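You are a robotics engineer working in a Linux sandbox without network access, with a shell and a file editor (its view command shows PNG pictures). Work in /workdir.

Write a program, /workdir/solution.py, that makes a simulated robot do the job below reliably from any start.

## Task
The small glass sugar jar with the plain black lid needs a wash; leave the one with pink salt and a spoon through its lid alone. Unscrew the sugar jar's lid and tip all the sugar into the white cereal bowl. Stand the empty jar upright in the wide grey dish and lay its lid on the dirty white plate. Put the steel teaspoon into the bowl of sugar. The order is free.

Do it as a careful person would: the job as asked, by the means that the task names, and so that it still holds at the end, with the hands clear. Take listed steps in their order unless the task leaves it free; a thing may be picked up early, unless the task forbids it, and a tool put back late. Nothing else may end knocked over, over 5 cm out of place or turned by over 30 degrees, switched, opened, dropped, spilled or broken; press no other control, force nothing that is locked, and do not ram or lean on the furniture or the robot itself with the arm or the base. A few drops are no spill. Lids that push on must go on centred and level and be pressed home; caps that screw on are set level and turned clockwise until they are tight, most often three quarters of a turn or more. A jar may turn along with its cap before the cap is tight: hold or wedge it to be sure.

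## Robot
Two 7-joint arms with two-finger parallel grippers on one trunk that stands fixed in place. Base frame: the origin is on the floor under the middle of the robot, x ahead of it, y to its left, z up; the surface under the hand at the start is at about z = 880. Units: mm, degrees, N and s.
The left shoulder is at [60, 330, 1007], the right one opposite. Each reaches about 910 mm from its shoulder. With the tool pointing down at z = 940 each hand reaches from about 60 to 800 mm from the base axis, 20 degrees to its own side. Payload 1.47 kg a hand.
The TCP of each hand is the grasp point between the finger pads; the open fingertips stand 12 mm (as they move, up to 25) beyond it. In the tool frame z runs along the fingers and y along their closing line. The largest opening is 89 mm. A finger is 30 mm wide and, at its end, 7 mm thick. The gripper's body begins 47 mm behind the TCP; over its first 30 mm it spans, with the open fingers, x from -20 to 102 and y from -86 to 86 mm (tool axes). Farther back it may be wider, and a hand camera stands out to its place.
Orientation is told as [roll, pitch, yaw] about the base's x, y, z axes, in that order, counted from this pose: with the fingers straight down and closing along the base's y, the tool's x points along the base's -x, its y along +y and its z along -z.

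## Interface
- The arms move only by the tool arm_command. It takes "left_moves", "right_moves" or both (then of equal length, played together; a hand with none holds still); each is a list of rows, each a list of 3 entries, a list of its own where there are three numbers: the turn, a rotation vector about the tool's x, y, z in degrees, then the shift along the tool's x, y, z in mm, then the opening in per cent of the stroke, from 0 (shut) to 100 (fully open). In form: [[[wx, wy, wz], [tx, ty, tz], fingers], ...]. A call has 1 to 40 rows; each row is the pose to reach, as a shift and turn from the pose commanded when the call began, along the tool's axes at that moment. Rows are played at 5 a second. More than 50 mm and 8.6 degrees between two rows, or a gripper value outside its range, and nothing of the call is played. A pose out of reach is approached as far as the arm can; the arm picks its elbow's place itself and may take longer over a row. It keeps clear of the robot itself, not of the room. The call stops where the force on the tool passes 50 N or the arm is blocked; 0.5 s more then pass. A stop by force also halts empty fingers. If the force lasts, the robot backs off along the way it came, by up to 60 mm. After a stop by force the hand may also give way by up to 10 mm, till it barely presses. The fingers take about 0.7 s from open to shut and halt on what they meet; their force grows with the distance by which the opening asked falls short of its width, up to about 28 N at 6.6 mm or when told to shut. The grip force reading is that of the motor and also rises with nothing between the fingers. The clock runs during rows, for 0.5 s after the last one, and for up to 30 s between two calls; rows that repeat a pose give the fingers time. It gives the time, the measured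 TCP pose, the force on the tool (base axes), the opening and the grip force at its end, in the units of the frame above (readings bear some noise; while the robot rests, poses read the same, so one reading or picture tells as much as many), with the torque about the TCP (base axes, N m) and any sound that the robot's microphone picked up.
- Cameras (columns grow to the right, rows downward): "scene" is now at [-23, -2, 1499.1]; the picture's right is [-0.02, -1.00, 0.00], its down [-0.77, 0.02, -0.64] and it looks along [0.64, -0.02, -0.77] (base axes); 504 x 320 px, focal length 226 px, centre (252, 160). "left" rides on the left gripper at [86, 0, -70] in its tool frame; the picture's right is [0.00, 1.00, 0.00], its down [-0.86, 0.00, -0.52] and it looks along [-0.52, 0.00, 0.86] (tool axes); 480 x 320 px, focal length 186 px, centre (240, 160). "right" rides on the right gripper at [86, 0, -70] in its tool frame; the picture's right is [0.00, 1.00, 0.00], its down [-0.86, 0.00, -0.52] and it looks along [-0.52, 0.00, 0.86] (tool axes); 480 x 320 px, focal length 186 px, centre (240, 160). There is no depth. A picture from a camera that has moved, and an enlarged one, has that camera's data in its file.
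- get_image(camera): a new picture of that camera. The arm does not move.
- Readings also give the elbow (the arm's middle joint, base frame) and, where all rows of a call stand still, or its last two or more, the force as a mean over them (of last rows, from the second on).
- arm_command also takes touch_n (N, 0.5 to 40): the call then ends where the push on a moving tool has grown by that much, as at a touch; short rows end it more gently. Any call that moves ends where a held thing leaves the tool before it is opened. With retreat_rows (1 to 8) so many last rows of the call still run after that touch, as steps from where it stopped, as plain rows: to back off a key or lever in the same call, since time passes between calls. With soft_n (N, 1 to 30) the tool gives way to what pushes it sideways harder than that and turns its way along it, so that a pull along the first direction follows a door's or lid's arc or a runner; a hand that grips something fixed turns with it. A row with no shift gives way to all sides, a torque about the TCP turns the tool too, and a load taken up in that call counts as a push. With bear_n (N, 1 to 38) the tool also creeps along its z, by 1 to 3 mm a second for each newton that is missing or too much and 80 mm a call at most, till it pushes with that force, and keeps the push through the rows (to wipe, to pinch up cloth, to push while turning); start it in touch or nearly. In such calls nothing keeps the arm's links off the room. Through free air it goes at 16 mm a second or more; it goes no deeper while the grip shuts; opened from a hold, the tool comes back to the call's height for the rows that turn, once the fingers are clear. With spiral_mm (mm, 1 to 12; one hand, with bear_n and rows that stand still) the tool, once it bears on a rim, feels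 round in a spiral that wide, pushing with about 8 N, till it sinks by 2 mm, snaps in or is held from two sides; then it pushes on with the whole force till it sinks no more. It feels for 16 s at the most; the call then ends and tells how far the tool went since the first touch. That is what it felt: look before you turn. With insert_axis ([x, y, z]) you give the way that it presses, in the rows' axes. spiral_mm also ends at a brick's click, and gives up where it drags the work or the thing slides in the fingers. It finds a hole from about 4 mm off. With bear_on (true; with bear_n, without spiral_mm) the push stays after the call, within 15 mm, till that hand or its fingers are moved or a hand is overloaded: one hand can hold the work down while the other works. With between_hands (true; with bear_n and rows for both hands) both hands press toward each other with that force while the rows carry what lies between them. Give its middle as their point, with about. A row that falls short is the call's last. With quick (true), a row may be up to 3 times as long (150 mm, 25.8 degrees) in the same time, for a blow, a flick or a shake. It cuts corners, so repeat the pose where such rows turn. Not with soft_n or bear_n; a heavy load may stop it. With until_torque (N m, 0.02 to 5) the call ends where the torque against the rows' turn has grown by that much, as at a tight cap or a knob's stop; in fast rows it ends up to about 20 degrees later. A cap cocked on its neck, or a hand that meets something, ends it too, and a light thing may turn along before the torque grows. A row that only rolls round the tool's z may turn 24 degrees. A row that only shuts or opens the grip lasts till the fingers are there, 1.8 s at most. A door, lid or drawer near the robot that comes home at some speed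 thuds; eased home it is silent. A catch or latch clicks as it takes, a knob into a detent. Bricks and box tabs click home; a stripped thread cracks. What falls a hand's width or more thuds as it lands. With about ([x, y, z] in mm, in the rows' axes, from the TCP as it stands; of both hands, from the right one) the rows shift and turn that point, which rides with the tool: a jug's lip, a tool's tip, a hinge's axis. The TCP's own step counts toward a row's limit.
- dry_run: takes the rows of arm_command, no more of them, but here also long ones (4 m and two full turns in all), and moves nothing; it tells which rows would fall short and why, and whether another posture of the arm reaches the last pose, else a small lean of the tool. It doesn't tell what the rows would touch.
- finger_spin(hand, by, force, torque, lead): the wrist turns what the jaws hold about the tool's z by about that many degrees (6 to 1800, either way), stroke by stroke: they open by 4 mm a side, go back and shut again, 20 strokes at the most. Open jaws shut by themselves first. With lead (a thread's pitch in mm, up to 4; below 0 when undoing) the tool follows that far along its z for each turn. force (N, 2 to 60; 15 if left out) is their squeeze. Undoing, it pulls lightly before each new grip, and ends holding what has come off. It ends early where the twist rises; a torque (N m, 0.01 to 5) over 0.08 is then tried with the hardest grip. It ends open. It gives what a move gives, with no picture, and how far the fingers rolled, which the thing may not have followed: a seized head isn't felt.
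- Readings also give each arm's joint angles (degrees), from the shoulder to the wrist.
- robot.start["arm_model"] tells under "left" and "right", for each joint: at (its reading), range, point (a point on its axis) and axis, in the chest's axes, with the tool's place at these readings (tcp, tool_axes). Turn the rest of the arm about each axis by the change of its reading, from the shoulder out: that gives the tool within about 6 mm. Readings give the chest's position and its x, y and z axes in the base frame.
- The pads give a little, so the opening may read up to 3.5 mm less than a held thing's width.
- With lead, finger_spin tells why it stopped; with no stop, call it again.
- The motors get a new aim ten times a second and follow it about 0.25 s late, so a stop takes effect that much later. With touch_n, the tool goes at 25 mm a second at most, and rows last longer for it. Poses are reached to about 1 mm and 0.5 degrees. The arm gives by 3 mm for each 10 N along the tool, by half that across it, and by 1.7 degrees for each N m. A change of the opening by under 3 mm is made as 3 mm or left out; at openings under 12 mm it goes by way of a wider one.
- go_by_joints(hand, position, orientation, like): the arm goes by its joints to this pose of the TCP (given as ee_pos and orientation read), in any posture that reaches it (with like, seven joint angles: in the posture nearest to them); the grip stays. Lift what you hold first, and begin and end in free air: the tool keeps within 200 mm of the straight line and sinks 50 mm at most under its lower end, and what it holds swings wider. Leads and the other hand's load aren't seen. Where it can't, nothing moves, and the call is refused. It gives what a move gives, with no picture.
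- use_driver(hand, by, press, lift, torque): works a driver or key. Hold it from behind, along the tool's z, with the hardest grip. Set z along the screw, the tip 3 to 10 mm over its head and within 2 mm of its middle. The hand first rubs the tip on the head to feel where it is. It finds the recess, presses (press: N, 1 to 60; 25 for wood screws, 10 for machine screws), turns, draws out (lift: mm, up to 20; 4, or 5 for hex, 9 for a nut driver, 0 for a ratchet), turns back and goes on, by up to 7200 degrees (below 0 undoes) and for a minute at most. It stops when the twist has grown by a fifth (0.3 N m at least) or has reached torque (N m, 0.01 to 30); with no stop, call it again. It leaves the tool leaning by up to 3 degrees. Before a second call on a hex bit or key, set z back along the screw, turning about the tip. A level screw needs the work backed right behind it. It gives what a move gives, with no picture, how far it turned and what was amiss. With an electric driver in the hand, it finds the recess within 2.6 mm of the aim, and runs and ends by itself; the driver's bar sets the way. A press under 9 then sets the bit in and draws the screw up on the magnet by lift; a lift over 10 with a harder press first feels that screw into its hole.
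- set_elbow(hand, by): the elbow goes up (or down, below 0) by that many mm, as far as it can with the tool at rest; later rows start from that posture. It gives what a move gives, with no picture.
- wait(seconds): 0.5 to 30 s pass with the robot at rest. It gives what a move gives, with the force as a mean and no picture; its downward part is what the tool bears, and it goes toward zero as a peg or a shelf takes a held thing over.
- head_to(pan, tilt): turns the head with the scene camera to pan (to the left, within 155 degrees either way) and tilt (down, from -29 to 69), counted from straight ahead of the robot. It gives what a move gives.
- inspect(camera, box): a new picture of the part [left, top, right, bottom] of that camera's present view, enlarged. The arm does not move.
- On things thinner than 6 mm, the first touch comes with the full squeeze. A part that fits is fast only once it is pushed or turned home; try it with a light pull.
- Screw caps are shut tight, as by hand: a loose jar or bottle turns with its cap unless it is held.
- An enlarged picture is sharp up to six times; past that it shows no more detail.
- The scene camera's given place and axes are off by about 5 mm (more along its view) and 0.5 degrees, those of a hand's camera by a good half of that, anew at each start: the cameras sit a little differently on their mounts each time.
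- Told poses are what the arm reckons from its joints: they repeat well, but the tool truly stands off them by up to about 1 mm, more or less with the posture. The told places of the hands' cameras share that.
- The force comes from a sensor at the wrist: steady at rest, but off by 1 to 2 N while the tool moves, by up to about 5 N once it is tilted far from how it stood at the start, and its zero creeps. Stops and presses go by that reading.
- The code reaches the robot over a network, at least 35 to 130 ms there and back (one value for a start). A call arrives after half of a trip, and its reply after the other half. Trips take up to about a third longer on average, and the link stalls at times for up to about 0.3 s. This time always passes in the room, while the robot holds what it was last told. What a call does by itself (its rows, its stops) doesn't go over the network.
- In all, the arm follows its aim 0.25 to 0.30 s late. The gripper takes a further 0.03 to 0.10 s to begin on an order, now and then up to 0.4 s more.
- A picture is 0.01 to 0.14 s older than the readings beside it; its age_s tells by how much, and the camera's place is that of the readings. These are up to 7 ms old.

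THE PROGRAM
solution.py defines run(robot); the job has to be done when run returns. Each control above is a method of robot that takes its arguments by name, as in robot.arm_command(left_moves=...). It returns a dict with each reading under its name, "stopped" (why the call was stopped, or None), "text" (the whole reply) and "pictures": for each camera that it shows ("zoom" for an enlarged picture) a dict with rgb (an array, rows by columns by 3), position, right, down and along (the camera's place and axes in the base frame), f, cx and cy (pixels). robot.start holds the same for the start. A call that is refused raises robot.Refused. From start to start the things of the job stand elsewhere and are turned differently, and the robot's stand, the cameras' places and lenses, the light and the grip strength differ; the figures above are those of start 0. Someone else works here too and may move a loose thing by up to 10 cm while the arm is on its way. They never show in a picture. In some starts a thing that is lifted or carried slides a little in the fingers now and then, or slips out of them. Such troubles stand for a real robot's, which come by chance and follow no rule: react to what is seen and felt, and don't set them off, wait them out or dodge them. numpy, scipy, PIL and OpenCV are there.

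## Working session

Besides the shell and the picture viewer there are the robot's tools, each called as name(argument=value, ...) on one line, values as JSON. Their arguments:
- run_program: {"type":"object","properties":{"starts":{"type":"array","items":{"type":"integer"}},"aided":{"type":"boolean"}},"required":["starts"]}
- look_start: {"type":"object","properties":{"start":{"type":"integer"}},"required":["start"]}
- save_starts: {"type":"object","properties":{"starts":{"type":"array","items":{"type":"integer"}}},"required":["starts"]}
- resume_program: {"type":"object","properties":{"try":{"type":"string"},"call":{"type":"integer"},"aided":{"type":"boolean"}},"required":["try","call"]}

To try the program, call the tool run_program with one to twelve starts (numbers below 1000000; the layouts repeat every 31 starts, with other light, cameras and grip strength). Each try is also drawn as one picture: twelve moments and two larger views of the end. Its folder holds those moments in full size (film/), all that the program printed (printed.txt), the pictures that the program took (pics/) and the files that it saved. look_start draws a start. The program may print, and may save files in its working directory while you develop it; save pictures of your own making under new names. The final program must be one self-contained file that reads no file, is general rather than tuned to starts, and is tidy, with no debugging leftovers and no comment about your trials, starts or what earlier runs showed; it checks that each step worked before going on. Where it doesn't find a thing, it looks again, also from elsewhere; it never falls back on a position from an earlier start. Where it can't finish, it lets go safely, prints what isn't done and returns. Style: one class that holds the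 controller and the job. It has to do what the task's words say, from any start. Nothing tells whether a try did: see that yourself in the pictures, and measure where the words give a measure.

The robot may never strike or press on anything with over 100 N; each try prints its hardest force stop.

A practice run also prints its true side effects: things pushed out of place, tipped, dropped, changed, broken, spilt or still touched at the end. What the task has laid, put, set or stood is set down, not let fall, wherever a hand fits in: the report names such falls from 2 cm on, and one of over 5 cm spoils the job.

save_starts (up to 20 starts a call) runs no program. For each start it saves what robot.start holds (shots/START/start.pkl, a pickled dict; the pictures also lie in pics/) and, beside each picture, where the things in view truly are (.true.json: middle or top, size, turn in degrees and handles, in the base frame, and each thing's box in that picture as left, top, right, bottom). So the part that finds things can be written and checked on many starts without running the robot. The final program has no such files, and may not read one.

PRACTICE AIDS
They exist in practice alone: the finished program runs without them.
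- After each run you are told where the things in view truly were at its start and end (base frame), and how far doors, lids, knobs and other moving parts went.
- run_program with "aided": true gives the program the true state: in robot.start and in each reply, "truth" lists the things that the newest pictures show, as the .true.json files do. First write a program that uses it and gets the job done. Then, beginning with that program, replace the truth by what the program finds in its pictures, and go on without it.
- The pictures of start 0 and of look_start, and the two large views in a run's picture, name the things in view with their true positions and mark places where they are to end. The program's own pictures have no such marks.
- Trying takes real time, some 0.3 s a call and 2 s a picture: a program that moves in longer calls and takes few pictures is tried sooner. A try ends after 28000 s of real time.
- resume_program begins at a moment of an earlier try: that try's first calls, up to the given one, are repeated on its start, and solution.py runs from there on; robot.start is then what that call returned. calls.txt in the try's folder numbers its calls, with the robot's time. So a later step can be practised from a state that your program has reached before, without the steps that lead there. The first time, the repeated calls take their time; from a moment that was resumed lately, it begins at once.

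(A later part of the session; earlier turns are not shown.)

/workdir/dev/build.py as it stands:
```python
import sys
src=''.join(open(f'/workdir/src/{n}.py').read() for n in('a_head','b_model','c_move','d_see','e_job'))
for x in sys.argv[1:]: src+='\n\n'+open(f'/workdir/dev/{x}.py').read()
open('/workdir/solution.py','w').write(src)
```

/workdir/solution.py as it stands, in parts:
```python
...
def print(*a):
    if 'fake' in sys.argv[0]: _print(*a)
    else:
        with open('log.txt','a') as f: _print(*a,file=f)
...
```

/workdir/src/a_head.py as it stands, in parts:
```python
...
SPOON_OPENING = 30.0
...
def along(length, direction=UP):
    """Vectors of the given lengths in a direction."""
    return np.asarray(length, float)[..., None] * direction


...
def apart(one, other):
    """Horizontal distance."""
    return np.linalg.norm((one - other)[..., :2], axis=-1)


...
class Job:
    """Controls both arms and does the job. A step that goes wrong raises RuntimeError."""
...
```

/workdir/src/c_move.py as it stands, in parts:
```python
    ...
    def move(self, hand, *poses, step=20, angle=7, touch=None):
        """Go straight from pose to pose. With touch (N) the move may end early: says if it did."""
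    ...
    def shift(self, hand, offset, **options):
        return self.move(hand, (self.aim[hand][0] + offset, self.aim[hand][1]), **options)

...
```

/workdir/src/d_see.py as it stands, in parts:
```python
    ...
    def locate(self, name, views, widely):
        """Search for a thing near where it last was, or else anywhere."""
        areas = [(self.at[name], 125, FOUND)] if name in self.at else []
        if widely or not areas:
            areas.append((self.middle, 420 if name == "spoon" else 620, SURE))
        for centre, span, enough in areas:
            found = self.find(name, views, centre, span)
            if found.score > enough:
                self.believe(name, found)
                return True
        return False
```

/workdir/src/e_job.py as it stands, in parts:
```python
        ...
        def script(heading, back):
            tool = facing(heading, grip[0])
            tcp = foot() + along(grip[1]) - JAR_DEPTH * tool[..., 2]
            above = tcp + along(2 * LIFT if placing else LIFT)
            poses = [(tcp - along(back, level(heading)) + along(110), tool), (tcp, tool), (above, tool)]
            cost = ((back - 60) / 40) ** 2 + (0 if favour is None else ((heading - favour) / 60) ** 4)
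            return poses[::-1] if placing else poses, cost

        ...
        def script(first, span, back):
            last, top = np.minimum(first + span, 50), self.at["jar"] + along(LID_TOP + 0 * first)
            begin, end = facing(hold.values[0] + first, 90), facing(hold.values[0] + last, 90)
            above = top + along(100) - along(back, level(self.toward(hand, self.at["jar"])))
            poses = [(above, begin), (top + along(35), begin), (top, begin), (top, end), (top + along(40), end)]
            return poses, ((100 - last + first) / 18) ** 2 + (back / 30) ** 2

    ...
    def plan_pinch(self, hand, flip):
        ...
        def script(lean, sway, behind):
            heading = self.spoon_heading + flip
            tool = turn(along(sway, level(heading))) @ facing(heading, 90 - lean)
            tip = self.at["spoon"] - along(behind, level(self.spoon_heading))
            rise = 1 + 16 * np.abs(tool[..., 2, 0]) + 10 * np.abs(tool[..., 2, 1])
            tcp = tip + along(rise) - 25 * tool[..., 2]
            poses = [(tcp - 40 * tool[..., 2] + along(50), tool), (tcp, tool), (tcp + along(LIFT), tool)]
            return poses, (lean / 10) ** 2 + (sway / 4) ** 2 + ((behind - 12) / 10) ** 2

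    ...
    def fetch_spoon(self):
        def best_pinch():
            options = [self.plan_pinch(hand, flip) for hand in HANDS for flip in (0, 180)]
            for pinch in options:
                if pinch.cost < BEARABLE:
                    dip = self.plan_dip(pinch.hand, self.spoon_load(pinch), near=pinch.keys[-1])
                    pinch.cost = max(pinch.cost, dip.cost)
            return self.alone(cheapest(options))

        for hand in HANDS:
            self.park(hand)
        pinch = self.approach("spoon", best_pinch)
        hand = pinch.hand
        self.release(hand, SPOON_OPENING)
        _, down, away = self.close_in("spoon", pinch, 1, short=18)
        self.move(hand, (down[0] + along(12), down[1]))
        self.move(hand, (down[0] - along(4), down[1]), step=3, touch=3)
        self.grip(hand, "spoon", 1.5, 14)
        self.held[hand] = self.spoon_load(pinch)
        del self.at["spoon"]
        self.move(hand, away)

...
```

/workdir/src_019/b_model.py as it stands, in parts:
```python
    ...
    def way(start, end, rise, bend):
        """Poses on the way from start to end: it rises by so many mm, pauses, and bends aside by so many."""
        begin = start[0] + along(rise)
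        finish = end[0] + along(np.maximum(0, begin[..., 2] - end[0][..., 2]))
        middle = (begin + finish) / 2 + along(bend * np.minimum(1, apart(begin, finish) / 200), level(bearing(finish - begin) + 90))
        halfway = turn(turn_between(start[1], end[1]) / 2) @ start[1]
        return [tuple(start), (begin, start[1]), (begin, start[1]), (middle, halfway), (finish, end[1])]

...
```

```bash
cd /workdir && python - <<'E'
p='src/d_see.py';s=open(p).read()
s=s.replace('''or else anywhere."""''','''or else anywhere on the counter."""''')
s=s.replace('''            if found.score > enough:
''','''            if found.score > enough and (self.spots is None or apart(self.spots, found.place).min() < 100):
''')
open(p,'w').write(s)
E
cat > dev/far.py <<'E'
_pl=Job.plan
def _pl2(s,hand,script,ranges,*a,**k):
    if 'plan_pinch' in script.__qualname__: ranges=[(28,30),(9,10),(41,42)]
    return _pl(s,hand,script,ranges,*a,**k)
Job.plan=_pl2
E
python dev/build.py log aid res far; grep -n "fetch_spoon\|stand_jar r\|stand_jar l" runs/019_start75/log.txt | head -4 | cut -c1-100; awk '$2>175 && $2<215' runs/019_start75/calls.txt | tr '\n' ';' | cut -c1-900
```

```text
140:    194.3 stand_jar right [474.7, -487.1, 1073.1] F [0.0, 0.3, 0.4] T [0.05, 0.04, 0.01] w 88.7 
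164:      find 25 spoon fetch_spoon/approach [760.3, -219.3, 880.0] 179.6 score 1.12 shown 3.00 off 
165:        true spoon err [2.3, -0.3] 0.6 score 1.12 shown 3.00 25 fetch_spoon/approach
169:      find 26 spoon fetch_spoon/close_in [763.7, -218.9, 880.0] 180.0 score 0.58 shown 0.82 off 
122 177.9 s arm_command;123 180.4 s dry_run;124 185.9 s arm_command;125 186.1 s get_image;126 186.2 s get_image;127 186.3 s get_image;128 186.6 s get_image;129 187.9 s arm_command;130 191.2 s arm_command;131 192.3 s arm_command;132 194.3 s arm_command;133 194.5 s get_image;134 196.2 s go_by_joints;135 197.9 s go_by_joints;136 199.6 s go_by_joints;137 201.3 s go_by_joints;138 203.1 s go_by_joints;139 204.2 s head_to;140 204.3 s get_image;141 204.5 s inspect;142 204.6 s get_image;143 204.8 s get_image;
```

resume_program(try="019_start67", call=173, aided=true)

```text
start 67: the program ran to its end; ended at 447 s after 176 calls; force stops 0; side effects: teaspoon was dropped, not set down; teaspoon was let fall 7 cm into its place; picture: runs/024_start67/film.png
truly, at the start (base frame, mm): sugar jar middle [468.0, -6.0, 932.0], turned -95.0 degrees; cereal bowl middle [628.0, 11.0, 914.0], turned 7.0 degrees; pasta bowl middle [451.0, -431.0, 902.0], turned -11.0 degrees; sugar jar lid middle [468.0, -6.0, 981.0], turned -95.0 degrees; lunch plate middle [705.0, 250.0, 890.0], turned -90.0 degrees; teaspoon middle [700.0, -147.0, 887.0], turned 29.0 degrees
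truly, at the end (base frame, mm): sugar jar middle [448.0, -437.0, 939.0], turned -167.0 degrees; cereal bowl middle [628.0, 11.0, 914.0], turned 7.0 degrees; pasta bowl middle [451.0, -431.0, 902.0], turned -11.0 degrees; sugar jar lid middle [706.0, 250.0, 896.0], turned -84.0 degrees; lunch plate middle [705.0, 250.0, 890.0], turned -90.0 degrees; teaspoon middle [639.0, -166.0, 887.0], turned 57.0 degrees; lid middle [630.0, 388.0, 996.0], turned -60.0 degrees
truly, parts that move: cutlery drawer slides from 0 (shut) to 420 (open) mm: 0 at the start, 0 to 0 on the way, 0 at the end; tea drawer slides from 0 (shut) to 420 (open) mm: 0 at the start, 0 to 0 on the way, 0 at the end
```

```bash
cd /workdir && grep -v "plan plan\|route\|find\|true " runs/024_start67/log.txt | cut -c1-130 | tail -32
```

```text
    388.0 release right [325.9, -496.9, 1339.8] F [0.0, -0.1, 0.0] T [0.02, 0.01, 0.02] w 88.8 0.1 
    399.6 approach right [600.4, -229.9, 997.0] F [-0.5, 0.1, 0.0] T [-0.02, -0.05, -0.05] w 88.8 0.0 
      use spoon/r:23 [28.0, 9.0, 41.0] [-33, 17, 40, 116, 24, 41, -64]
    401.4 release right [600.5, -229.6, 997.0] F [-0.1, 0.0, -0.4] T [0.02, -0.02, -0.01] w 29.5 0.1 
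    402.4 close_in right [609.7, -221.8, 963.2] F [0.1, 0.3, 0.0] T [-0.04, 0.01, -0.01] w 29.5 0.0 
    403.9 close_in right [617.6, -212.9, 929.7] F [0.4, 0.1, 0.0] T [-0.01, 0.06, 0.02] w 29.5 0.1 
    405.2 fetch_spoon right [617.4, -212.8, 924.3] F [0.1, -0.1, -0.4] T [0.03, 0.02, 0.0] w 29.5 0.0 
    407.2 fetch_spoon right [617.9, -213.0, 911.7] F [-0.3, 0.1, 0.1] T [0.01, -0.04, -0.04] w 29.5 0.1 touch
    408.4 grip right [617.9, -212.9, 911.6] F [-0.3, 0.0, -0.3] T [0.01, -0.04, -0.04] w 0.0 23.2 
Trouble: the right hand missed the spoon.
    409.6 release right [617.9, -213.0, 911.7] F [-0.2, -0.2, -0.2] T [0.02, -0.02, -0.03] w 30.0 0.0 
    410.9 shift right [615.0, -220.9, 974.4] F [0.0, 0.2, -0.2] T [-0.02, 0.01, -0.02] w 30.0 0.0 
    412.3 shift right [585.6, -226.3, 1014.7] F [-0.1, 0.4, -0.2] T [-0.04, -0.01, -0.02] w 30.0 0.2 
    413.1 release left [363.9, 409.7, 1339.9] F [0.1, -0.5, -1.3] T [-0.16, -0.03, 0.0] w 88.8 0.2 
    417.3 release right [325.9, -497.3, 1340.0] F [0.0, 0.2, 0.0] T [-0.02, 0.0, -0.03] w 88.8 0.1 
    427.6 approach right [601.3, -230.5, 996.7] F [0.1, 0.0, -0.1] T [0.0, 0.01, 0.0] w 88.8 0.0 
      use spoon/r:23 [28.1, 9.1, 41.1] [-35, 18, 42, 116, 23, 41, -64]
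    429.4 release right [601.3, -230.6, 996.8] F [0.3, 0.1, 0.0] T [-0.02, 0.03, 0.01] w 29.5 0.0 
    430.4 close_in right [609.4, -222.5, 963.3] F [0.1, 0.0, -0.1] T [0.01, 0.02, -0.01] w 29.5 0.1 
    432.0 close_in right [617.4, -214.0, 930.0] F [-0.1, -0.3, -0.2] T [0.05, -0.02, -0.01] w 29.5 0.0 
    433.4 fetch_spoon right [617.0, -213.6, 923.7] F [0.0, 0.0, 0.0] T [-0.01, 0.01, 0.0] w 29.5 0.1 
    435.3 fetch_spoon right [617.8, -214.3, 911.5] F [-0.4, 0.3, 0.9] T [-0.06, 0.02, -0.01] w 29.5 0.0 touch
    436.5 grip right [617.8, -214.3, 911.5] F [-0.1, 0.2, 0.1] T [-0.05, -0.01, -0.01] w 0.0 22.2 
Trouble: the right hand missed the spoon.
    437.7 release right [616.6, -213.8, 911.7] F [-0.1, -0.1, 0.0] T [0.02, -0.01, -0.02] w 30.0 0.0 
    439.1 shift right [615.1, -220.4, 974.6] F [-0.1, -0.3, 0.0] T [0.04, -0.02, -0.01] w 30.0 0.0 
    440.2 shift right [584.9, -226.4, 1014.1] F [-0.1, 0.3, -0.3] T [-0.02, -0.01, -0.03] w 30.0 0.1 
    441.0 release right [585.2, -225.9, 1014.2] F [-0.1, 0.2, 0.0] T [-0.03, -0.01, -0.02] w 30.0 0.0 
    442.4 shift right [583.2, -233.6, 1076.9] F [0.0, -0.2, -0.4] T [0.04, -0.01, -0.01] w 30.0 0.1 
    443.6 shift right [553.5, -239.1, 1116.8] F [-0.2, 0.2, -0.6] T [0.0, -0.02, -0.03] w 30.0 0.2 
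Not done: the spoon is not in the bowl.
Done 446.5
```

```bash
cd /workdir && python - <<'E'
p='src/e_job.py';s=open(p).read()
s=s.replace('''        self.move(hand, (down[0] - along(4), down[1]), step=3, touch=3)
''','''        self.move(hand, (down[0] - along(4), down[1]), step=3, touch=3)
        self.shift(hand, along(-SPOON_OPENING / 2 * abs(down[1][2, 1])))  # The lower finger rises as it shuts.
''')
open(p,'w').write(s)
E
python dev/build.py log aid res far
```

```text
(no output)
```

resume_program(try="019_start67", call=173, aided=true)

```text
start 67: the program ran to its end; ended at 402 s after 149 calls; force stops 0; side effects: teaspoon was dropped, not set down; teaspoon was let fall 10 cm into its place; picture: runs/025_start67/film.png
truly, at the start (base frame, mm): sugar jar middle [468.0, -6.0, 932.0], turned -95.0 degrees; cereal bowl middle [628.0, 11.0, 914.0], turned 7.0 degrees; pasta bowl middle [451.0, -431.0, 902.0], turned -11.0 degrees; sugar jar lid middle [468.0, -6.0, 981.0], turned -95.0 degrees; lunch plate middle [705.0, 250.0, 890.0], turned -90.0 degrees; teaspoon middle [700.0, -147.0, 887.0], turned 29.0 degrees
truly, at the end (base frame, mm): sugar jar middle [448.0, -437.0, 939.0], turned -167.0 degrees; cereal bowl middle [628.0, 11.0, 914.0], turned 7.0 degrees; pasta bowl middle [451.0, -431.0, 902.0], turned -11.0 degrees; sugar jar lid middle [706.0, 250.0, 896.0], turned -84.0 degrees; lunch plate middle [705.0, 250.0, 890.0], turned -90.0 degrees; teaspoon middle [782.0, 1.0, 887.0], turned -99.0 degrees; lid middle [630.0, 388.0, 996.0], turned -60.0 degrees
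truly, parts that move: cutlery drawer slides from 0 (shut) to 420 (open) mm: 0 at the start, 0 to 0 on the way, 0 at the end; tea drawer slides from 0 (shut) to 420 (open) mm: 0 at the start, 0 to 0 on the way, 0 at the end; kettle switch turns from 0 (shut) to 14 (open) degrees: 0 at the start, 0 to 0 on the way, 0 at the end; kettle lid turns from 0 (shut) to 82 (open) degrees: -0 at the start, -0 to -0 on the way, -0 at the end; spray bottle trigger turns from 0 (shut) to 20 (open) degrees: -0 at the start, -0 to -0 on the way, -0 at the end; toaster browning dial turns from 0 (shut) to 250 (open) degrees: 100 at the start, 100 to 100 on the way, 100 at the end; toaster lever slides from 0 (shut) to 76 (open) mm: -0 at the start, -0 to -0 on the way, -0 at the end
```

```bash
cd /workdir && grep "touch\|grip r\|Trouble\|inhand\|handle\|dip_spoon r\|use " runs/025_start67/log.txt | cut -c1-130 | head -24; grep -A1 touch runs/025_start67/log.txt | head -2 | cut -c1-130
```

```text
      use spoon/r:23 [28.0, 9.0, 41.1] [-20, 17, 25, 112, 29, 47, -73]
    291.6 fetch_spoon right [617.3, -211.1, 911.5] F [-0.4, -0.1, 0.8] T [0.01, 0.02, -0.02] w 29.5 0.2 touch
    293.6 grip right [617.4, -210.8, 909.9] F [0.9, -0.6, 2.2] T [-0.02, 0.0, 0.0] w 9.2 28.6 
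        inhand spoon [32.4, -1.0, 46.4] 152 9.2
        inhand spoon [73.4, -65.0, 168.2] 32 0.0
        inhand spoon [75.9, -69.6, 171.5] 13 0.0
Trouble: the spoon slipped out of the right hand.
      use spoon/l:23 [28.1, 9.0, 41.0] [14, 52, 3, 57, 26, 56, -85]
    332.3 fetch_spoon left [770.1, 55.7, 912.4] F [-0.8, -0.2, 0.5] T [-0.01, -0.01, 0.02] w 29.5 0.5 touch
Trouble: the left hand missed the spoon.
      use spoon/l:24 [28.1, 9.2, 41.0] [2, 59, 29, 49, 1, 60, -80]
Trouble: the left hand missed the spoon.
Trouble: the left hand has no safe way to the spoon.
Trouble: the left hand has no safe way to the spoon.
Trouble: the left hand has no safe way to the spoon.
Trouble: the left hand has no safe way to the spoon.
Trouble: the left hand has no safe way to the spoon.
Trouble: the left hand has no safe way to the spoon.
    291.6 fetch_spoon right [617.3, -211.1, 911.5] F [-0.4, -0.1, 0.8] T [0.01, 0.02, -0.02] w 29.5 0.2 touch
    292.4 shift right [617.7, -211.3, 911.3] F [-0.7, -0.2, 3.2] T [-0.02, 0.0, -0.03] w 29.5 0.0 
```

```bash
cd /workdir && sed -i 's/((behind - 12) \/ 10) \*\* 2/((behind - 12) \/ 8) ** 2/' src/e_job.py && python - <<'E'
p='src/b_model.py';s=open(p).read()
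s=s.replace('''        """Poses on the way from start to end: it rises by so many mm, pauses, and bends aside by so many."""
''','''        """Poses on the way from start to end: it first rises by so many mm, then bends aside by so many.

        The top of the rise comes twice, so that the lagging arm does not cut that corner.
        """
''')
open(p,'w').write(s)
E
cp -r src src_025
python dev/build.py && python - <<'E'
import ast,re
s=open('/workdir/solution.py').read();t=ast.parse(s)
names=[n.id for x in t.body if isinstance(x,ast.Assign) for g in x.targets for n in ast.walk(g) if isinstance(n,ast.Name)]+[n.name for n in ast.walk(t) if isinstance(n,ast.FunctionDef)]+[a.name for x in t.body if isinstance(x,(ast.Import,ast.ImportFrom)) for a in x.names]
print('unused',[n for n in names if len(re.findall(r'\b'+n+r'\b',s))<2])
L=s.split('\n');print(len(L),'lines; >120:',[(i+1,len(l)) for i,l in enumerate(L) if len(l)>120])
print('no doc',[n.name for c in t.body if isinstance(c,ast.ClassDef) for n in c.body if isinstance(n,ast.FunctionDef) and not ast.get_docstring(n)])
E
python dev/build.py log
```

```text
unused ['__init__', 'numpy']
1210 lines; >120: [(68, 123), (261, 123), (269, 126), (276, 124), (311, 132), (361, 123), (488, 123), (510, 122), (549, 127), (577, 127), (677, 124), (759, 125), (797, 127), (881, 125), (1151, 123)]
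no doc ['__init__', 'arm_model', 'note', 'pose', 'joints', 'force', 'swing', 'rows', 'shift', 'grip', 'release', 'sample', 'toward', 'lid_load', 'lift_jar', 'stand_jar', 'dish_floor', 'carry_jar', 'unscrew', 'lay_lid', 'fetch_lid', 'fetch_open_jar', 'pour', 'shake', 'put_jar_in_dish', 'fetch_spoon', 'dip_spoon', 'undone', 'run']
```

run_program(starts=[83,84,85,86,87,88,89,90,91,92,99,100])

```text
start 83: the program ran to its end; ended at 248 s after 183 calls; force stops 0; side effects: none; picture: runs/026_start83/film.png
truly, at the start (base frame, mm): sugar jar middle [365.0, -28.0, 932.0], turned -121.0 degrees; cereal bowl middle [594.0, 112.0, 914.0], turned -68.0 degrees; pasta bowl middle [424.0, -508.0, 902.0], turned 53.0 degrees; sugar jar lid middle [365.0, -28.0, 981.0], turned -121.0 degrees; lunch plate middle [614.0, 343.0, 890.0], turned 91.0 degrees; teaspoon middle [680.0, -72.0, 887.0], turned 46.0 degrees; sponge middle [600.0, -255.0, 896.0]; plastic beaker middle [695.0, -354.0, 977.0], turned -90.0 degrees
truly, at the end (base frame, mm): sugar jar middle [426.0, -507.0, 939.0], turned -175.0 degrees; cereal bowl middle [594.0, 112.0, 914.0], turned -68.0 degrees; pasta bowl middle [424.0, -508.0, 902.0], turned 53.0 degrees; sugar jar lid middle [613.0, 346.0, 896.0], turned 7.0 degrees; lunch plate middle [614.0, 343.0, 890.0], turned 91.0 degrees; teaspoon middle [621.0, 126.0, 928.0], turned -146.0 degrees; lid middle [580.0, 488.0, 996.0], turned -60.0 degrees; steel pot clip middle [755.0, -537.0, 1259.0], turned -90.0 degrees; frother plunger middle [755.0, -564.0, 1232.0], turned -90.0 degrees
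truly, parts that move: cutlery drawer slides from 0 (shut) to 420 (open) mm: 0 at the start, 0 to 0 on the way, 0 at the end; tea drawer slides from 0 (shut) to 420 (open) mm: 0 at the start, 0 to 0 on the way, 0 at the end; kettle switch turns from 0 (shut) to 14 (open) degrees: 0 at the start, 0 to 0 on the way, 0 at the end; kettle lid turns from 0 (shut) to 82 (open) degrees: -0 at the start, -0 to -0 on the way, -0 at the end; toaster lever slides from 0 (shut) to 76 (open) mm: -0 at the start, -0 to -0 on the way, -0 at the end; toaster browning dial turns from 0 (shut) to 250 (open) degrees: 100 at the start, 100 to 100 on the way, 100 at the end; utensil drawer slides from 0 (shut) to 420 (open) mm: 0 at the start, 0 to 0 on the way, 0 at the end; spray bottle trigger turns from 0 (shut) to 20 (open) degrees: -0 at the start, -0 to -0 on the way, -0 at the end

start 84: the program ran to its end; ended at 283 s after 208 calls; force stops 0; side effects: none; picture: runs/026_start84/film.png
truly, at the start (base frame, mm): sugar jar middle [404.0, -132.0, 932.0], turned 47.0 degrees; cereal bowl middle [523.0, 38.0, 914.0], turned -98.0 degrees; pasta bowl middle [454.0, -454.0, 902.0], turned -101.0 degrees; sugar jar lid middle [404.0, -132.0, 981.0], turned 47.0 degrees; lunch plate middle [705.0, 250.0, 890.0], turned -90.0 degrees; teaspoon middle [675.0, -102.0, 887.0], turned -69.0 degrees; lid middle [630.0, 388.0, 996.0], turned -60.0 degrees
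truly, at the end (base frame, mm): sugar jar middle [454.0, -454.0, 939.0], turned 5.0 degrees; cereal bowl middle [523.0, 38.0, 914.0], turned -98.0 degrees; pasta bowl middle [454.0, -454.0, 902.0], turned -101.0 degrees; sugar jar lid middle [701.0, 246.0, 896.0], turned 13.0 degrees; lunch plate middle [705.0, 250.0, 890.0], turned -90.0 degrees; teaspoon middle [522.0, 9.0, 929.0], turned 90.0 degrees; lid middle [630.0, 388.0, 996.0], turned -60.0 degrees
truly, parts that move: cutlery drawer slides from 0 (shut) to 420 (open) mm: 0 at the start, 0 to 0 on the way, 0 at the end; tea drawer slides from 0 (shut) to 420 (open) mm: 0 at the start, 0 to 0 on the way, 0 at the end; toaster browning dial turns from 0 (shut) to 250 (open) degrees: 100 at the start, 100 to 100 on the way, 100 at the end; kettle switch turns from 0 (shut) to 14 (open) degrees: 0 at the start, 0 to 0 on the way, 0 at the end; kettle lid turns from 0 (shut) to 82 (open) degrees: -0 at the start, -0 to -0 on the way, -0 at the end; toaster lever slides from 0 (shut) to 76 (open) mm: -0 at the start, -0 to -0 on the way, -0 at the end; utensil drawer slides from 0 (shut) to 420 (open) mm: 0 at the start, 0 to 0 on the way, 0 at the end; spray bottle trigger turns from 0 (shut) to 20 (open) degrees: -0 at the start, -0 to -0 on the way, -0 at the end

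start 85: the program ran to its end; ended at 249 s after 181 calls; force stops 0; side effects: none; picture: runs/026_start85/film.png
truly, at the start (base frame, mm): sugar jar middle [466.0, -67.0, 932.0], turned -91.0 degrees; cereal bowl middle [509.0, 173.0, 914.0], turned -166.0 degrees; pasta bowl middle [489.0, -420.0, 902.0], turned 170.0 degrees; sugar jar lid middle [466.0, -67.0, 981.0], turned -91.0 degrees; lunch plate middle [755.0, 250.0, 890.0], turned -90.0 degrees; teaspoon middle [721.0, -80.0, 887.0], turned 95.0 degrees
truly, at the end (base frame, mm): sugar jar middle [486.0, -421.0, 939.0], turned -144.0 degrees; cereal bowl middle [509.0, 173.0, 914.0], turned -166.0 degrees; pasta bowl middle [489.0, -420.0, 902.0], turned 170.0 degrees; sugar jar lid middle [748.0, 250.0, 896.0], turned 147.0 degrees; lunch plate middle [755.0, 250.0, 890.0], turned -90.0 degrees; teaspoon middle [507.0, 200.0, 927.0], turned -74.0 degrees
truly, parts that move: cutlery drawer slides from 0 (shut) to 420 (open) mm: 0 at the start, 0 to 0 on the way, 0 at the end; tea drawer slides from 0 (shut) to 420 (open) mm: 0 at the start, 0 to 0 on the way, 0 at the end; kettle switch turns from 0 (shut) to 14 (open) degrees: 0 at the start, 0 to 0 on the way, 0 at the end; toaster browning dial turns from 0 (shut) to 250 (open) degrees: 100 at the start, 100 to 100 on the way, 100 at the end; kettle lid turns from 0 (shut) to 82 (open) degrees: -0 at the start, -0 to -0 on the way, -0 at the end; toaster lever slides from 0 (shut) to 76 (open) mm: -0 at the start, -0 to -0 on the way, -0 at the end; utensil drawer slides from 0 (shut) to 420 (open) mm: 0 at the start, 0 to 0 on the way, 0 at the end; spray bottle trigger turns from 0 (shut) to 20 (open) degrees: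 -0 at the start, -0 to -0 on the way, -0 at the end

start 86: the program ran to its end; ended at 290 s after 212 calls; force stops 0; side effects: none; picture: runs/026_start86/film.png
truly, at the start (base frame, mm): sugar jar middle [558.0, -133.0, 932.0], turned 55.0 degrees; cereal bowl middle [405.0, -78.0, 914.0], turned 87.0 degrees; pasta bowl middle [398.0, -549.0, 902.0], turned 72.0 degrees; sugar jar lid middle [558.0, -133.0, 981.0], turned 55.0 degrees; lunch plate middle [605.0, 250.0, 890.0], turned -90.0 degrees; teaspoon middle [580.0, -222.0, 887.0], turned 2.0 degrees
truly, at the end (base frame, mm): sugar jar middle [396.0, -551.0, 939.0], turned 15.0 degrees; cereal bowl middle [405.0, -78.0, 914.0], turned 87.0 degrees; pasta bowl middle [398.0, -549.0, 902.0], turned 72.0 degrees; sugar jar lid middle [604.0, 249.0, 896.0], turned 167.0 degrees; lunch plate middle [605.0, 250.0, 890.0], turned -90.0 degrees; teaspoon middle [429.0, -94.0, 928.0], turned 146.0 degrees; lid middle [530.0, 388.0, 996.0], turned -60.0 degrees; steel pot clip middle [705.0, -637.0, 1259.0], turned -90.0 degrees; frother plunger middle [705.0, -664.0, 1232.0], turned -90.0 degrees; juice box middle [530.0, 388.0, 939.0], turned -60.0 degrees
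truly, parts that move: toaster browning dial turns from 0 (shut) to 250 (open) degrees: 100 at the start, 100 to 100 on the way, 100 at the end; toaster lever slides from 0 (shut) to 76 (open) mm: -0 at the start, -0 to -0 on the way, -0 at the end; kettle lid turns from 0 (shut) to 82 (open) degrees: -0 at the start, -0 to -0 on the way, -0 at the end; spray bottle trigger turns from 0 (shut) to 20 (open) degrees: -0 at the start, -0 to -0 on the way, -0 at the end; tea drawer slides from 0 (shut) to 420 (open) mm: 0 at the start, 0 to 0 on the way, 0 at the end; kettle switch turns from 0 (shut) to 14 (open) degrees: 0 at the start, 0 to 0 on the way, 0 at the end; cutlery drawer slides from 0 (shut) to 420 (open) mm: 0 at the start, 0 to 0 on the way, 0 at the end; utensil drawer slides from 0 (shut) to 420 (open) mm: 0 at the start, 0 to 0 on the way, 0 at the end

start 87: the program ran to its end; ended at 485 s after 384 calls; force stops 0; side effects: none; picture: runs/026_start87/film.png
truly, at the start (base frame, mm): sugar jar middle [332.0, -95.0, 932.0], turned 75.0 degrees; cereal bowl middle [535.0, 68.0, 914.0], turned 17.0 degrees; pasta bowl middle [420.0, -320.0, 902.0], turned -90.0 degrees; sugar jar lid middle [332.0, -95.0, 981.0], turned 75.0 degrees; lunch plate middle [655.0, 300.0, 890.0], turned -90.0 degrees; teaspoon middle [631.0, -69.0, 887.0], turned -14.0 degrees; lid middle [580.0, 438.0, 996.0], turned -60.0 degrees
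truly, at the end (base frame, mm): sugar jar middle [421.0, -313.0, 939.0], turned 102.0 degrees; cereal bowl middle [535.0, 68.0, 914.0], turned 17.0 degrees; pasta bowl middle [420.0, -320.0, 902.0], turned -90.0 degrees; sugar jar lid middle [653.0, 303.0, 896.0], turned 83.0 degrees; lunch plate middle [655.0, 300.0, 890.0], turned -90.0 degrees; teaspoon middle [517.0, 86.0, 926.0], turned -44.0 degrees; lid middle [580.0, 438.0, 996.0], turned -60.0 degrees; steel pot clip middle [755.0, -588.0, 1259.0], turned -90.0 degrees; frother plunger middle [755.0, -614.0, 1232.0], turned -90.0 degrees
truly, parts that move: cutlery drawer slides from 0 (shut) to 420 (open) mm: 0 at the start, 0 to 0 on the way, 0 at the end; tea drawer slides from 0 (shut) to 420 (open) mm: 0 at the start, 0 to 0 on the way, 0 at the end; toaster lever slides from 0 (shut) to 76 (open) mm: -0 at the start, -0 to -0 on the way, -0 at the end; kettle switch turns from 0 (shut) to 14 (open) degrees: 0 at the start, 0 to 0 on the way, 0 at the end; kettle lid turns from 0 (shut) to 82 (open) degrees: -0 at the start, -0 to -0 on the way, -0 at the end; spray bottle trigger turns from 0 (shut) to 20 (open) degrees: -0 at the start, -0 to -0 on the way, -0 at the end; utensil drawer slides from 0 (shut) to 420 (open) mm: 0 at the start, 0 to 0 on the way, 0 at the end

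start 88: the program ran to its end; ended at 285 s after 209 calls; force stops 0; side effects: none; picture: runs/026_start88/film.png
truly, at the start (base frame, mm): sugar jar middle [303.0, -10.0, 932.0], turned 152.0 degrees; cereal bowl middle [511.0, 95.0, 914.0], turned -71.0 degrees; pasta bowl middle [435.0, -436.0, 902.0], turned 80.0 degrees; sugar jar lid middle [303.0, -10.0, 981.0], turned 152.0 degrees; lunch plate middle [512.0, 318.0, 890.0], turned -90.0 degrees; teaspoon middle [635.0, -53.0, 887.0], turned 1.0 degrees; sponge middle [550.0, -255.0, 896.0]; plastic beaker middle [645.0, -354.0, 977.0], turned -90.0 degrees
truly, at the end (base frame, mm): sugar jar middle [432.0, -436.0, 939.0], turned 142.0 degrees; cereal bowl middle [511.0, 95.0, 914.0], turned -71.0 degrees; pasta bowl middle [435.0, -436.0, 902.0], turned 80.0 degrees; sugar jar lid middle [513.0, 324.0, 896.0], turned -127.0 degrees; lunch plate middle [512.0, 318.0, 890.0], turned -90.0 degrees; teaspoon middle [501.0, 119.0, 926.0], turned -78.0 degrees; steel pot clip middle [705.0, -537.0, 1259.0], turned -90.0 degrees; frother plunger middle [705.0, -564.0, 1232.0], turned -90.0 degrees; lid middle [530.0, 488.0, 996.0], turned -60.0 degrees; cutlery caddy middle [717.0, -568.0, 1212.0], turned -90.0 degrees; plastic spoon middle [741.0, -554.0, 1234.0], turned 10.0 degrees; juice box middle [530.0, 488.0, 939.0], turned -60.0 degrees
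truly, parts that move: kettle lid turns from 0 (shut) to 82 (open) degrees: -0 at the start, -0 to -0 on the way, -0 at the end; kettle switch turns from 0 (shut) to 14 (open) degrees: 0 at the start, 0 to 0 on the way, 0 at the end; toaster browning dial turns from 0 (shut) to 250 (open) degrees: 100 at the start, 100 to 100 on the way, 100 at the end; tea drawer slides from 0 (shut) to 420 (open) mm: 0 at the start, 0 to 0 on the way, 0 at the end; cutlery drawer slides from 0 (shut) to 420 (open) mm: 0 at the start, 0 to 0 on the way, 0 at the end; utensil drawer slides from 0 (shut) to 420 (open) mm: 0 at the start, 0 to 0 on the way, 0 at the end; spray bottle trigger turns from 0 (shut) to 20 (open) degrees: -0 at the start, -0 to -0 on the way, -0 at the end

start 89: the program ran to its end; ended at 261 s after 196 calls; force stops 0; side effects: none; picture: runs/026_start89/film.png
truly, at the start (base frame, mm): sugar jar middle [505.0, 329.0, 932.0], turned -43.0 degrees; cereal bowl middle [242.0, 537.0, 914.0], turned 136.0 degrees; pasta bowl middle [832.0, 38.0, 902.0], turned 97.0 degrees; sugar jar lid middle [505.0, 329.0, 981.0], turned -43.0 degrees; lunch plate middle [357.0, 781.0, 890.0], turned -45.0 degrees; teaspoon middle [667.0, 507.0, 887.0], turned -33.0 degrees
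truly, at the end (base frame, mm): sugar jar middle [832.0, 38.0, 939.0], turned -4.0 degrees; cereal bowl middle [242.0, 537.0, 914.0], turned 136.0 degrees; pasta bowl middle [832.0, 38.0, 902.0], turned 97.0 degrees; sugar jar lid middle [352.0, 782.0, 896.0], turned 41.0 degrees; lunch plate middle [357.0, 781.0, 890.0], turned -45.0 degrees; teaspoon middle [260.0, 518.0, 928.0], turned 124.0 degrees
truly, parts that move: cutlery drawer slides from 0 (shut) to 420 (open) mm: 0 at the start, 0 to 0 on the way, 0 at the end; tea drawer slides from 0 (shut) to 420 (open) mm: 0 at the start, 0 to 0 on the way, 0 at the end; utensil drawer slides from 0 (shut) to 420 (open) mm: 0 at the start, 0 to 0 on the way, 0 at the end; kettle switch turns from 0 (shut) to 14 (open) degrees: 0 at the start, 0 to 0 on the way, 0 at the end; toaster browning dial turns from 0 (shut) to 250 (open) degrees: 100 at the start, 100 to 100 on the way, 100 at the end; kettle lid turns from 0 (shut) to 82 (open) degrees: -0 at the start, -0 to -0 on the way, -0 at the end; toaster lever slides from 0 (shut) to 76 (open) mm: -0 at the start, -0 to -0 on the way, -0 at the end; spray bottle trigger turns from 0 (shut) to 20 (open) degrees: -0 at the start, -0 to -0 on the way, -0 at the end

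start 90: the program ran to its end; ended at 274 s after 199 calls; force stops 0; side effects: none; picture: runs/026_start90/film.png
truly, at the start (base frame, mm): sugar jar middle [456.0, -65.0, 932.0], turned -118.0 degrees; cereal bowl middle [744.0, 6.0, 914.0], turned -85.0 degrees; pasta bowl middle [479.0, -403.0, 902.0], turned -88.0 degrees; sugar jar lid middle [456.0, -65.0, 981.0], turned -118.0 degrees; lunch plate middle [752.0, 221.0, 890.0], turned 170.0 degrees; teaspoon middle [705.0, -216.0, 887.0], turned 4.0 degrees
truly, at the end (base frame, mm): sugar jar middle [479.0, -402.0, 939.0], turned -172.0 degrees; cereal bowl middle [744.0, 6.0, 914.0], turned -85.0 degrees; pasta bowl middle [479.0, -403.0, 902.0], turned -88.0 degrees; sugar jar lid middle [748.0, 219.0, 896.0], turned 35.0 degrees; lunch plate middle [752.0, 221.0, 890.0], turned 170.0 degrees; teaspoon middle [768.0, 8.0, 927.0], turned -173.0 degrees
truly, parts that move: cutlery drawer slides from 0 (shut) to 420 (open) mm: 0 at the start, 0 to 0 on the way, 0 at the end; tea drawer slides from 0 (shut) to 420 (open) mm: 0 at the start, 0 to 0 on the way, 0 at the end; toaster browning dial turns from 0 (shut) to 250 (open) degrees: 100 at the start, 100 to 100 on the way, 100 at the end; kettle switch turns from 0 (shut) to 14 (open) degrees: 0 at the start, 0 to 0 on the way, 0 at the end; kettle lid turns from 0 (shut) to 82 (open) degrees: -0 at the start, -0 to -0 on the way, -0 at the end; toaster lever slides from 0 (shut) to 76 (open) mm: -0 at the start, -0 to -0 on the way, -0 at the end; spray bottle trigger turns from 0 (shut) to 20 (open) degrees: -0 at the start, -0 to -0 on the way, -0 at the end; utensil drawer slides from 0 (shut) to 420 (open)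 mm: 0 at the start, 0 to 0 on the way, 0 at the end

start 91: the program ran to its end; ended at 296 s after 211 calls; force stops 0; side effects: none; picture: runs/026_start91/film.png
truly, at the start (base frame, mm): sugar jar middle [449.0, -300.0, 932.0], turned 104.0 degrees; cereal bowl middle [467.0, 63.0, 914.0], turned -10.0 degrees; pasta bowl middle [491.0, -533.0, 902.0], turned 105.0 degrees; sugar jar lid middle [449.0, -300.0, 981.0], turned 104.0 degrees; lunch plate middle [685.0, 197.0, 890.0], turned -174.0 degrees; teaspoon middle [661.0, -111.0, 887.0], turned 153.0 degrees
truly, at the end (base frame, mm): sugar jar middle [493.0, -528.0, 939.0], turned 23.0 degrees; cereal bowl middle [467.0, 63.0, 914.0], turned -10.0 degrees; pasta bowl middle [491.0, -533.0, 902.0], turned 105.0 degrees; sugar jar lid middle [683.0, 196.0, 896.0], turned 20.0 degrees; lunch plate middle [685.0, 197.0, 890.0], turned -174.0 degrees; teaspoon middle [488.0, 42.0, 929.0], turned 136.0 degrees; lid middle [630.0, 438.0, 996.0], turned -60.0 degrees
truly, parts that move: kettle lid turns from 0 (shut) to 82 (open) degrees: -0 at the start, -0 to -0 on the way, -0 at the end; kettle switch turns from 0 (shut) to 14 (open) degrees: 0 at the start, 0 to 0 on the way, 0 at the end; cutlery drawer slides from 0 (shut) to 420 (open) mm: 0 at the start, 0 to 0 on the way, 0 at the end; utensil drawer slides from 0 (shut) to 420 (open) mm: 0 at the start, 0 to 0 on the way, 0 at the end; tea drawer slides from 0 (shut) to 420 (open) mm: 0 at the start, 0 to 0 on the way, 0 at the end; toaster browning dial turns from 0 (shut) to 250 (open) degrees: 100 at the start, 100 to 100 on the way, 100 at the end

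start 92: the program ran to its end; ended at 263 s after 197 calls; force stops 0; side effects: none; picture: runs/026_start92/film.png
truly, at the start (base frame, mm): sugar jar middle [322.0, -111.0, 932.0], turned 157.0 degrees; cereal bowl middle [315.0, 64.0, 914.0], turned 173.0 degrees; pasta bowl middle [324.0, -385.0, 902.0], turned -93.0 degrees; sugar jar lid middle [322.0, -111.0, 981.0], turned 157.0 degrees; lunch plate middle [568.0, 179.0, 890.0], turned 1.0 degrees; teaspoon middle [614.0, -227.0, 887.0], turned 25.0 degrees; lid middle [530.0, 338.0, 996.0], turned -60.0 degrees
truly, at the end (base frame, mm): sugar jar middle [325.0, -382.0, 939.0], turned -158.0 degrees; cereal bowl middle [315.0, 64.0, 914.0], turned 173.0 degrees; pasta bowl middle [324.0, -385.0, 902.0], turned -93.0 degrees; sugar jar lid middle [567.0, 181.0, 896.0], turned 54.0 degrees; lunch plate middle [568.0, 179.0, 890.0], turned 1.0 degrees; teaspoon middle [287.0, 82.0, 929.0], turned -40.0 degrees; lid middle [530.0, 338.0, 996.0], turned -60.0 degrees; juice box middle [530.0, 338.0, 939.0], turned -60.0 degrees; steel pot clip middle [705.0, -688.0, 1259.0], turned -90.0 degrees; frother plunger middle [705.0, -714.0, 1232.0], turned -90.0 degrees
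truly, parts that move: toaster browning dial turns from 0 (shut) to 250 (open) degrees: 100 at the start, 100 to 100 on the way, 100 at the end; toaster lever slides from 0 (shut) to 76 (open) mm: -0 at the start, -0 to -0 on the way, -0 at the end; kettle lid turns from 0 (shut) to 82 (open) degrees: -0 at the start, -0 to -0 on the way, -0 at the end; kettle switch turns from 0 (shut) to 14 (open) degrees: 0 at the start, 0 to 0 on the way, 0 at the end; tea drawer slides from 0 (shut) to 420 (open) mm: 0 at the start, 0 to 0 on the way, 0 at the end; spray bottle trigger turns from 0 (shut) to 20 (open) degrees: -0 at the start, -0 to -0 on the way, -0 at the end; cutlery drawer slides from 0 (shut) to 420 (open) mm: 0 at the start, 0 to 0 on the way, 0 at the end; utensil drawer slides from 0 (shut) to 420 (open) mm: 0 at the start, 0 to 0 on the way, 0 at the end

start 99: the program ran to its end; ended at 249 s after 179 calls; force stops 0; side effects: none; picture: runs/026_start99/film.png
truly, at the start (base frame, mm): sugar jar middle [335.0, -144.0, 932.0], turned -77.0 degrees; cereal bowl middle [380.0, 55.0, 914.0], turned 27.0 degrees; pasta bowl middle [378.0, -343.0, 902.0], turned -91.0 degrees; sugar jar lid middle [335.0, -144.0, 981.0], turned -77.0 degrees; lunch plate middle [598.0, 232.0, 890.0], turned 0.0 degrees; teaspoon middle [554.0, -58.0, 887.0], turned -84.0 degrees
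truly, at the end (base frame, mm): sugar jar middle [376.0, -346.0, 939.0], turned -113.0 degrees; cereal bowl middle [380.0, 55.0, 914.0], turned 27.0 degrees; pasta bowl middle [378.0, -343.0, 902.0], turned -91.0 degrees; sugar jar lid middle [596.0, 229.0, 896.0], turned 121.0 degrees; lunch plate middle [598.0, 232.0, 890.0], turned 0.0 degrees; teaspoon middle [403.0, 66.0, 927.0], turned -150.0 degrees; lid middle [580.0, 438.0, 996.0], turned -60.0 degrees; steel pot clip middle [755.0, -588.0, 1259.0], turned -90.0 degrees
truly, parts that move: cutlery drawer slides from 0 (shut) to 420 (open) mm: 0 at the start, 0 to 0 on the way, 0 at the end; tea drawer slides from 0 (shut) to 420 (open) mm: 0 at the start, 0 to 0 on the way, 0 at the end; toaster browning dial turns from 0 (shut) to 250 (open) degrees: 100 at the start, 100 to 100 on the way, 100 at the end; toaster lever slides from 0 (shut) to 76 (open) mm: -0 at the start, -0 to -0 on the way, -0 at the end; kettle lid turns from 0 (shut) to 82 (open) degrees: -0 at the start, -0 to -0 on the way, -0 at the end; kettle switch turns from 0 (shut) to 14 (open) degrees: 0 at the start, 0 to 0 on the way, 0 at the end; utensil drawer slides from 0 (shut) to 420 (open) mm: 0 at the start, 0 to 0 on the way, 0 at the end

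start 100: the program ran to its end; ended at 252 s after 175 calls; force stops 0; side effects: none; picture: runs/026_start100/film.png
truly, at the start (base frame, mm): sugar jar middle [551.0, 94.0, 932.0], turned 50.0 degrees; cereal bowl middle [458.0, 313.0, 914.0], turned 42.0 degrees; pasta bowl middle [470.0, -270.0, 902.0], turned -90.0 degrees; sugar jar lid middle [551.0, 94.0, 981.0], turned 50.0 degrees; lunch plate middle [725.0, 236.0, 890.0], turned 0.0 degrees; teaspoon middle [717.0, -32.0, 887.0], turned 157.0 degrees
truly, at the end (base frame, mm): sugar jar middle [472.0, -279.0, 939.0], turned 26.0 degrees; cereal bowl middle [458.0, 313.0, 914.0], turned 42.0 degrees; pasta bowl middle [470.0, -270.0, 902.0], turned -90.0 degrees; sugar jar lid middle [722.0, 234.0, 896.0], turned -56.0 degrees; lunch plate middle [725.0, 236.0, 890.0], turned 0.0 degrees; teaspoon middle [471.0, 334.0, 927.0], turned -131.0 degrees; lid middle [630.0, 488.0, 996.0], turned -60.0 degrees
truly, parts that move: cutlery drawer slides from 0 (shut) to 420 (open) mm: 0 at the start, 0 to 0 on the way, 0 at the end; tea drawer slides from 0 (shut) to 420 (open) mm: 0 at the start, 0 to 0 on the way, 0 at the end; kettle switch turns from 0 (shut) to 14 (open) degrees: 0 at the start, 0 to 0 on the way, 0 at the end; kettle lid turns from 0 (shut) to 82 (open) degrees: -0 at the start, -0 to -0 on the way, -0 at the end; toaster browning dial turns from 0 (shut) to 250 (open) degrees: 100 at the start, 100 to 100 on the way, 100 at the end; utensil drawer slides from 0 (shut) to 420 (open) mm: 0 at the start, 0 to 0 on the way, 0 at the end; spray bottle trigger turns from 0 (shut) to 20 (open) degrees: -0 at the start, -0 to -0 on the way, -0 at the end;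 toaster lever slides from 0 (shut) to 76 (open) mm: -0 at the start, -0 to -0 on the way, -0 at the end
```

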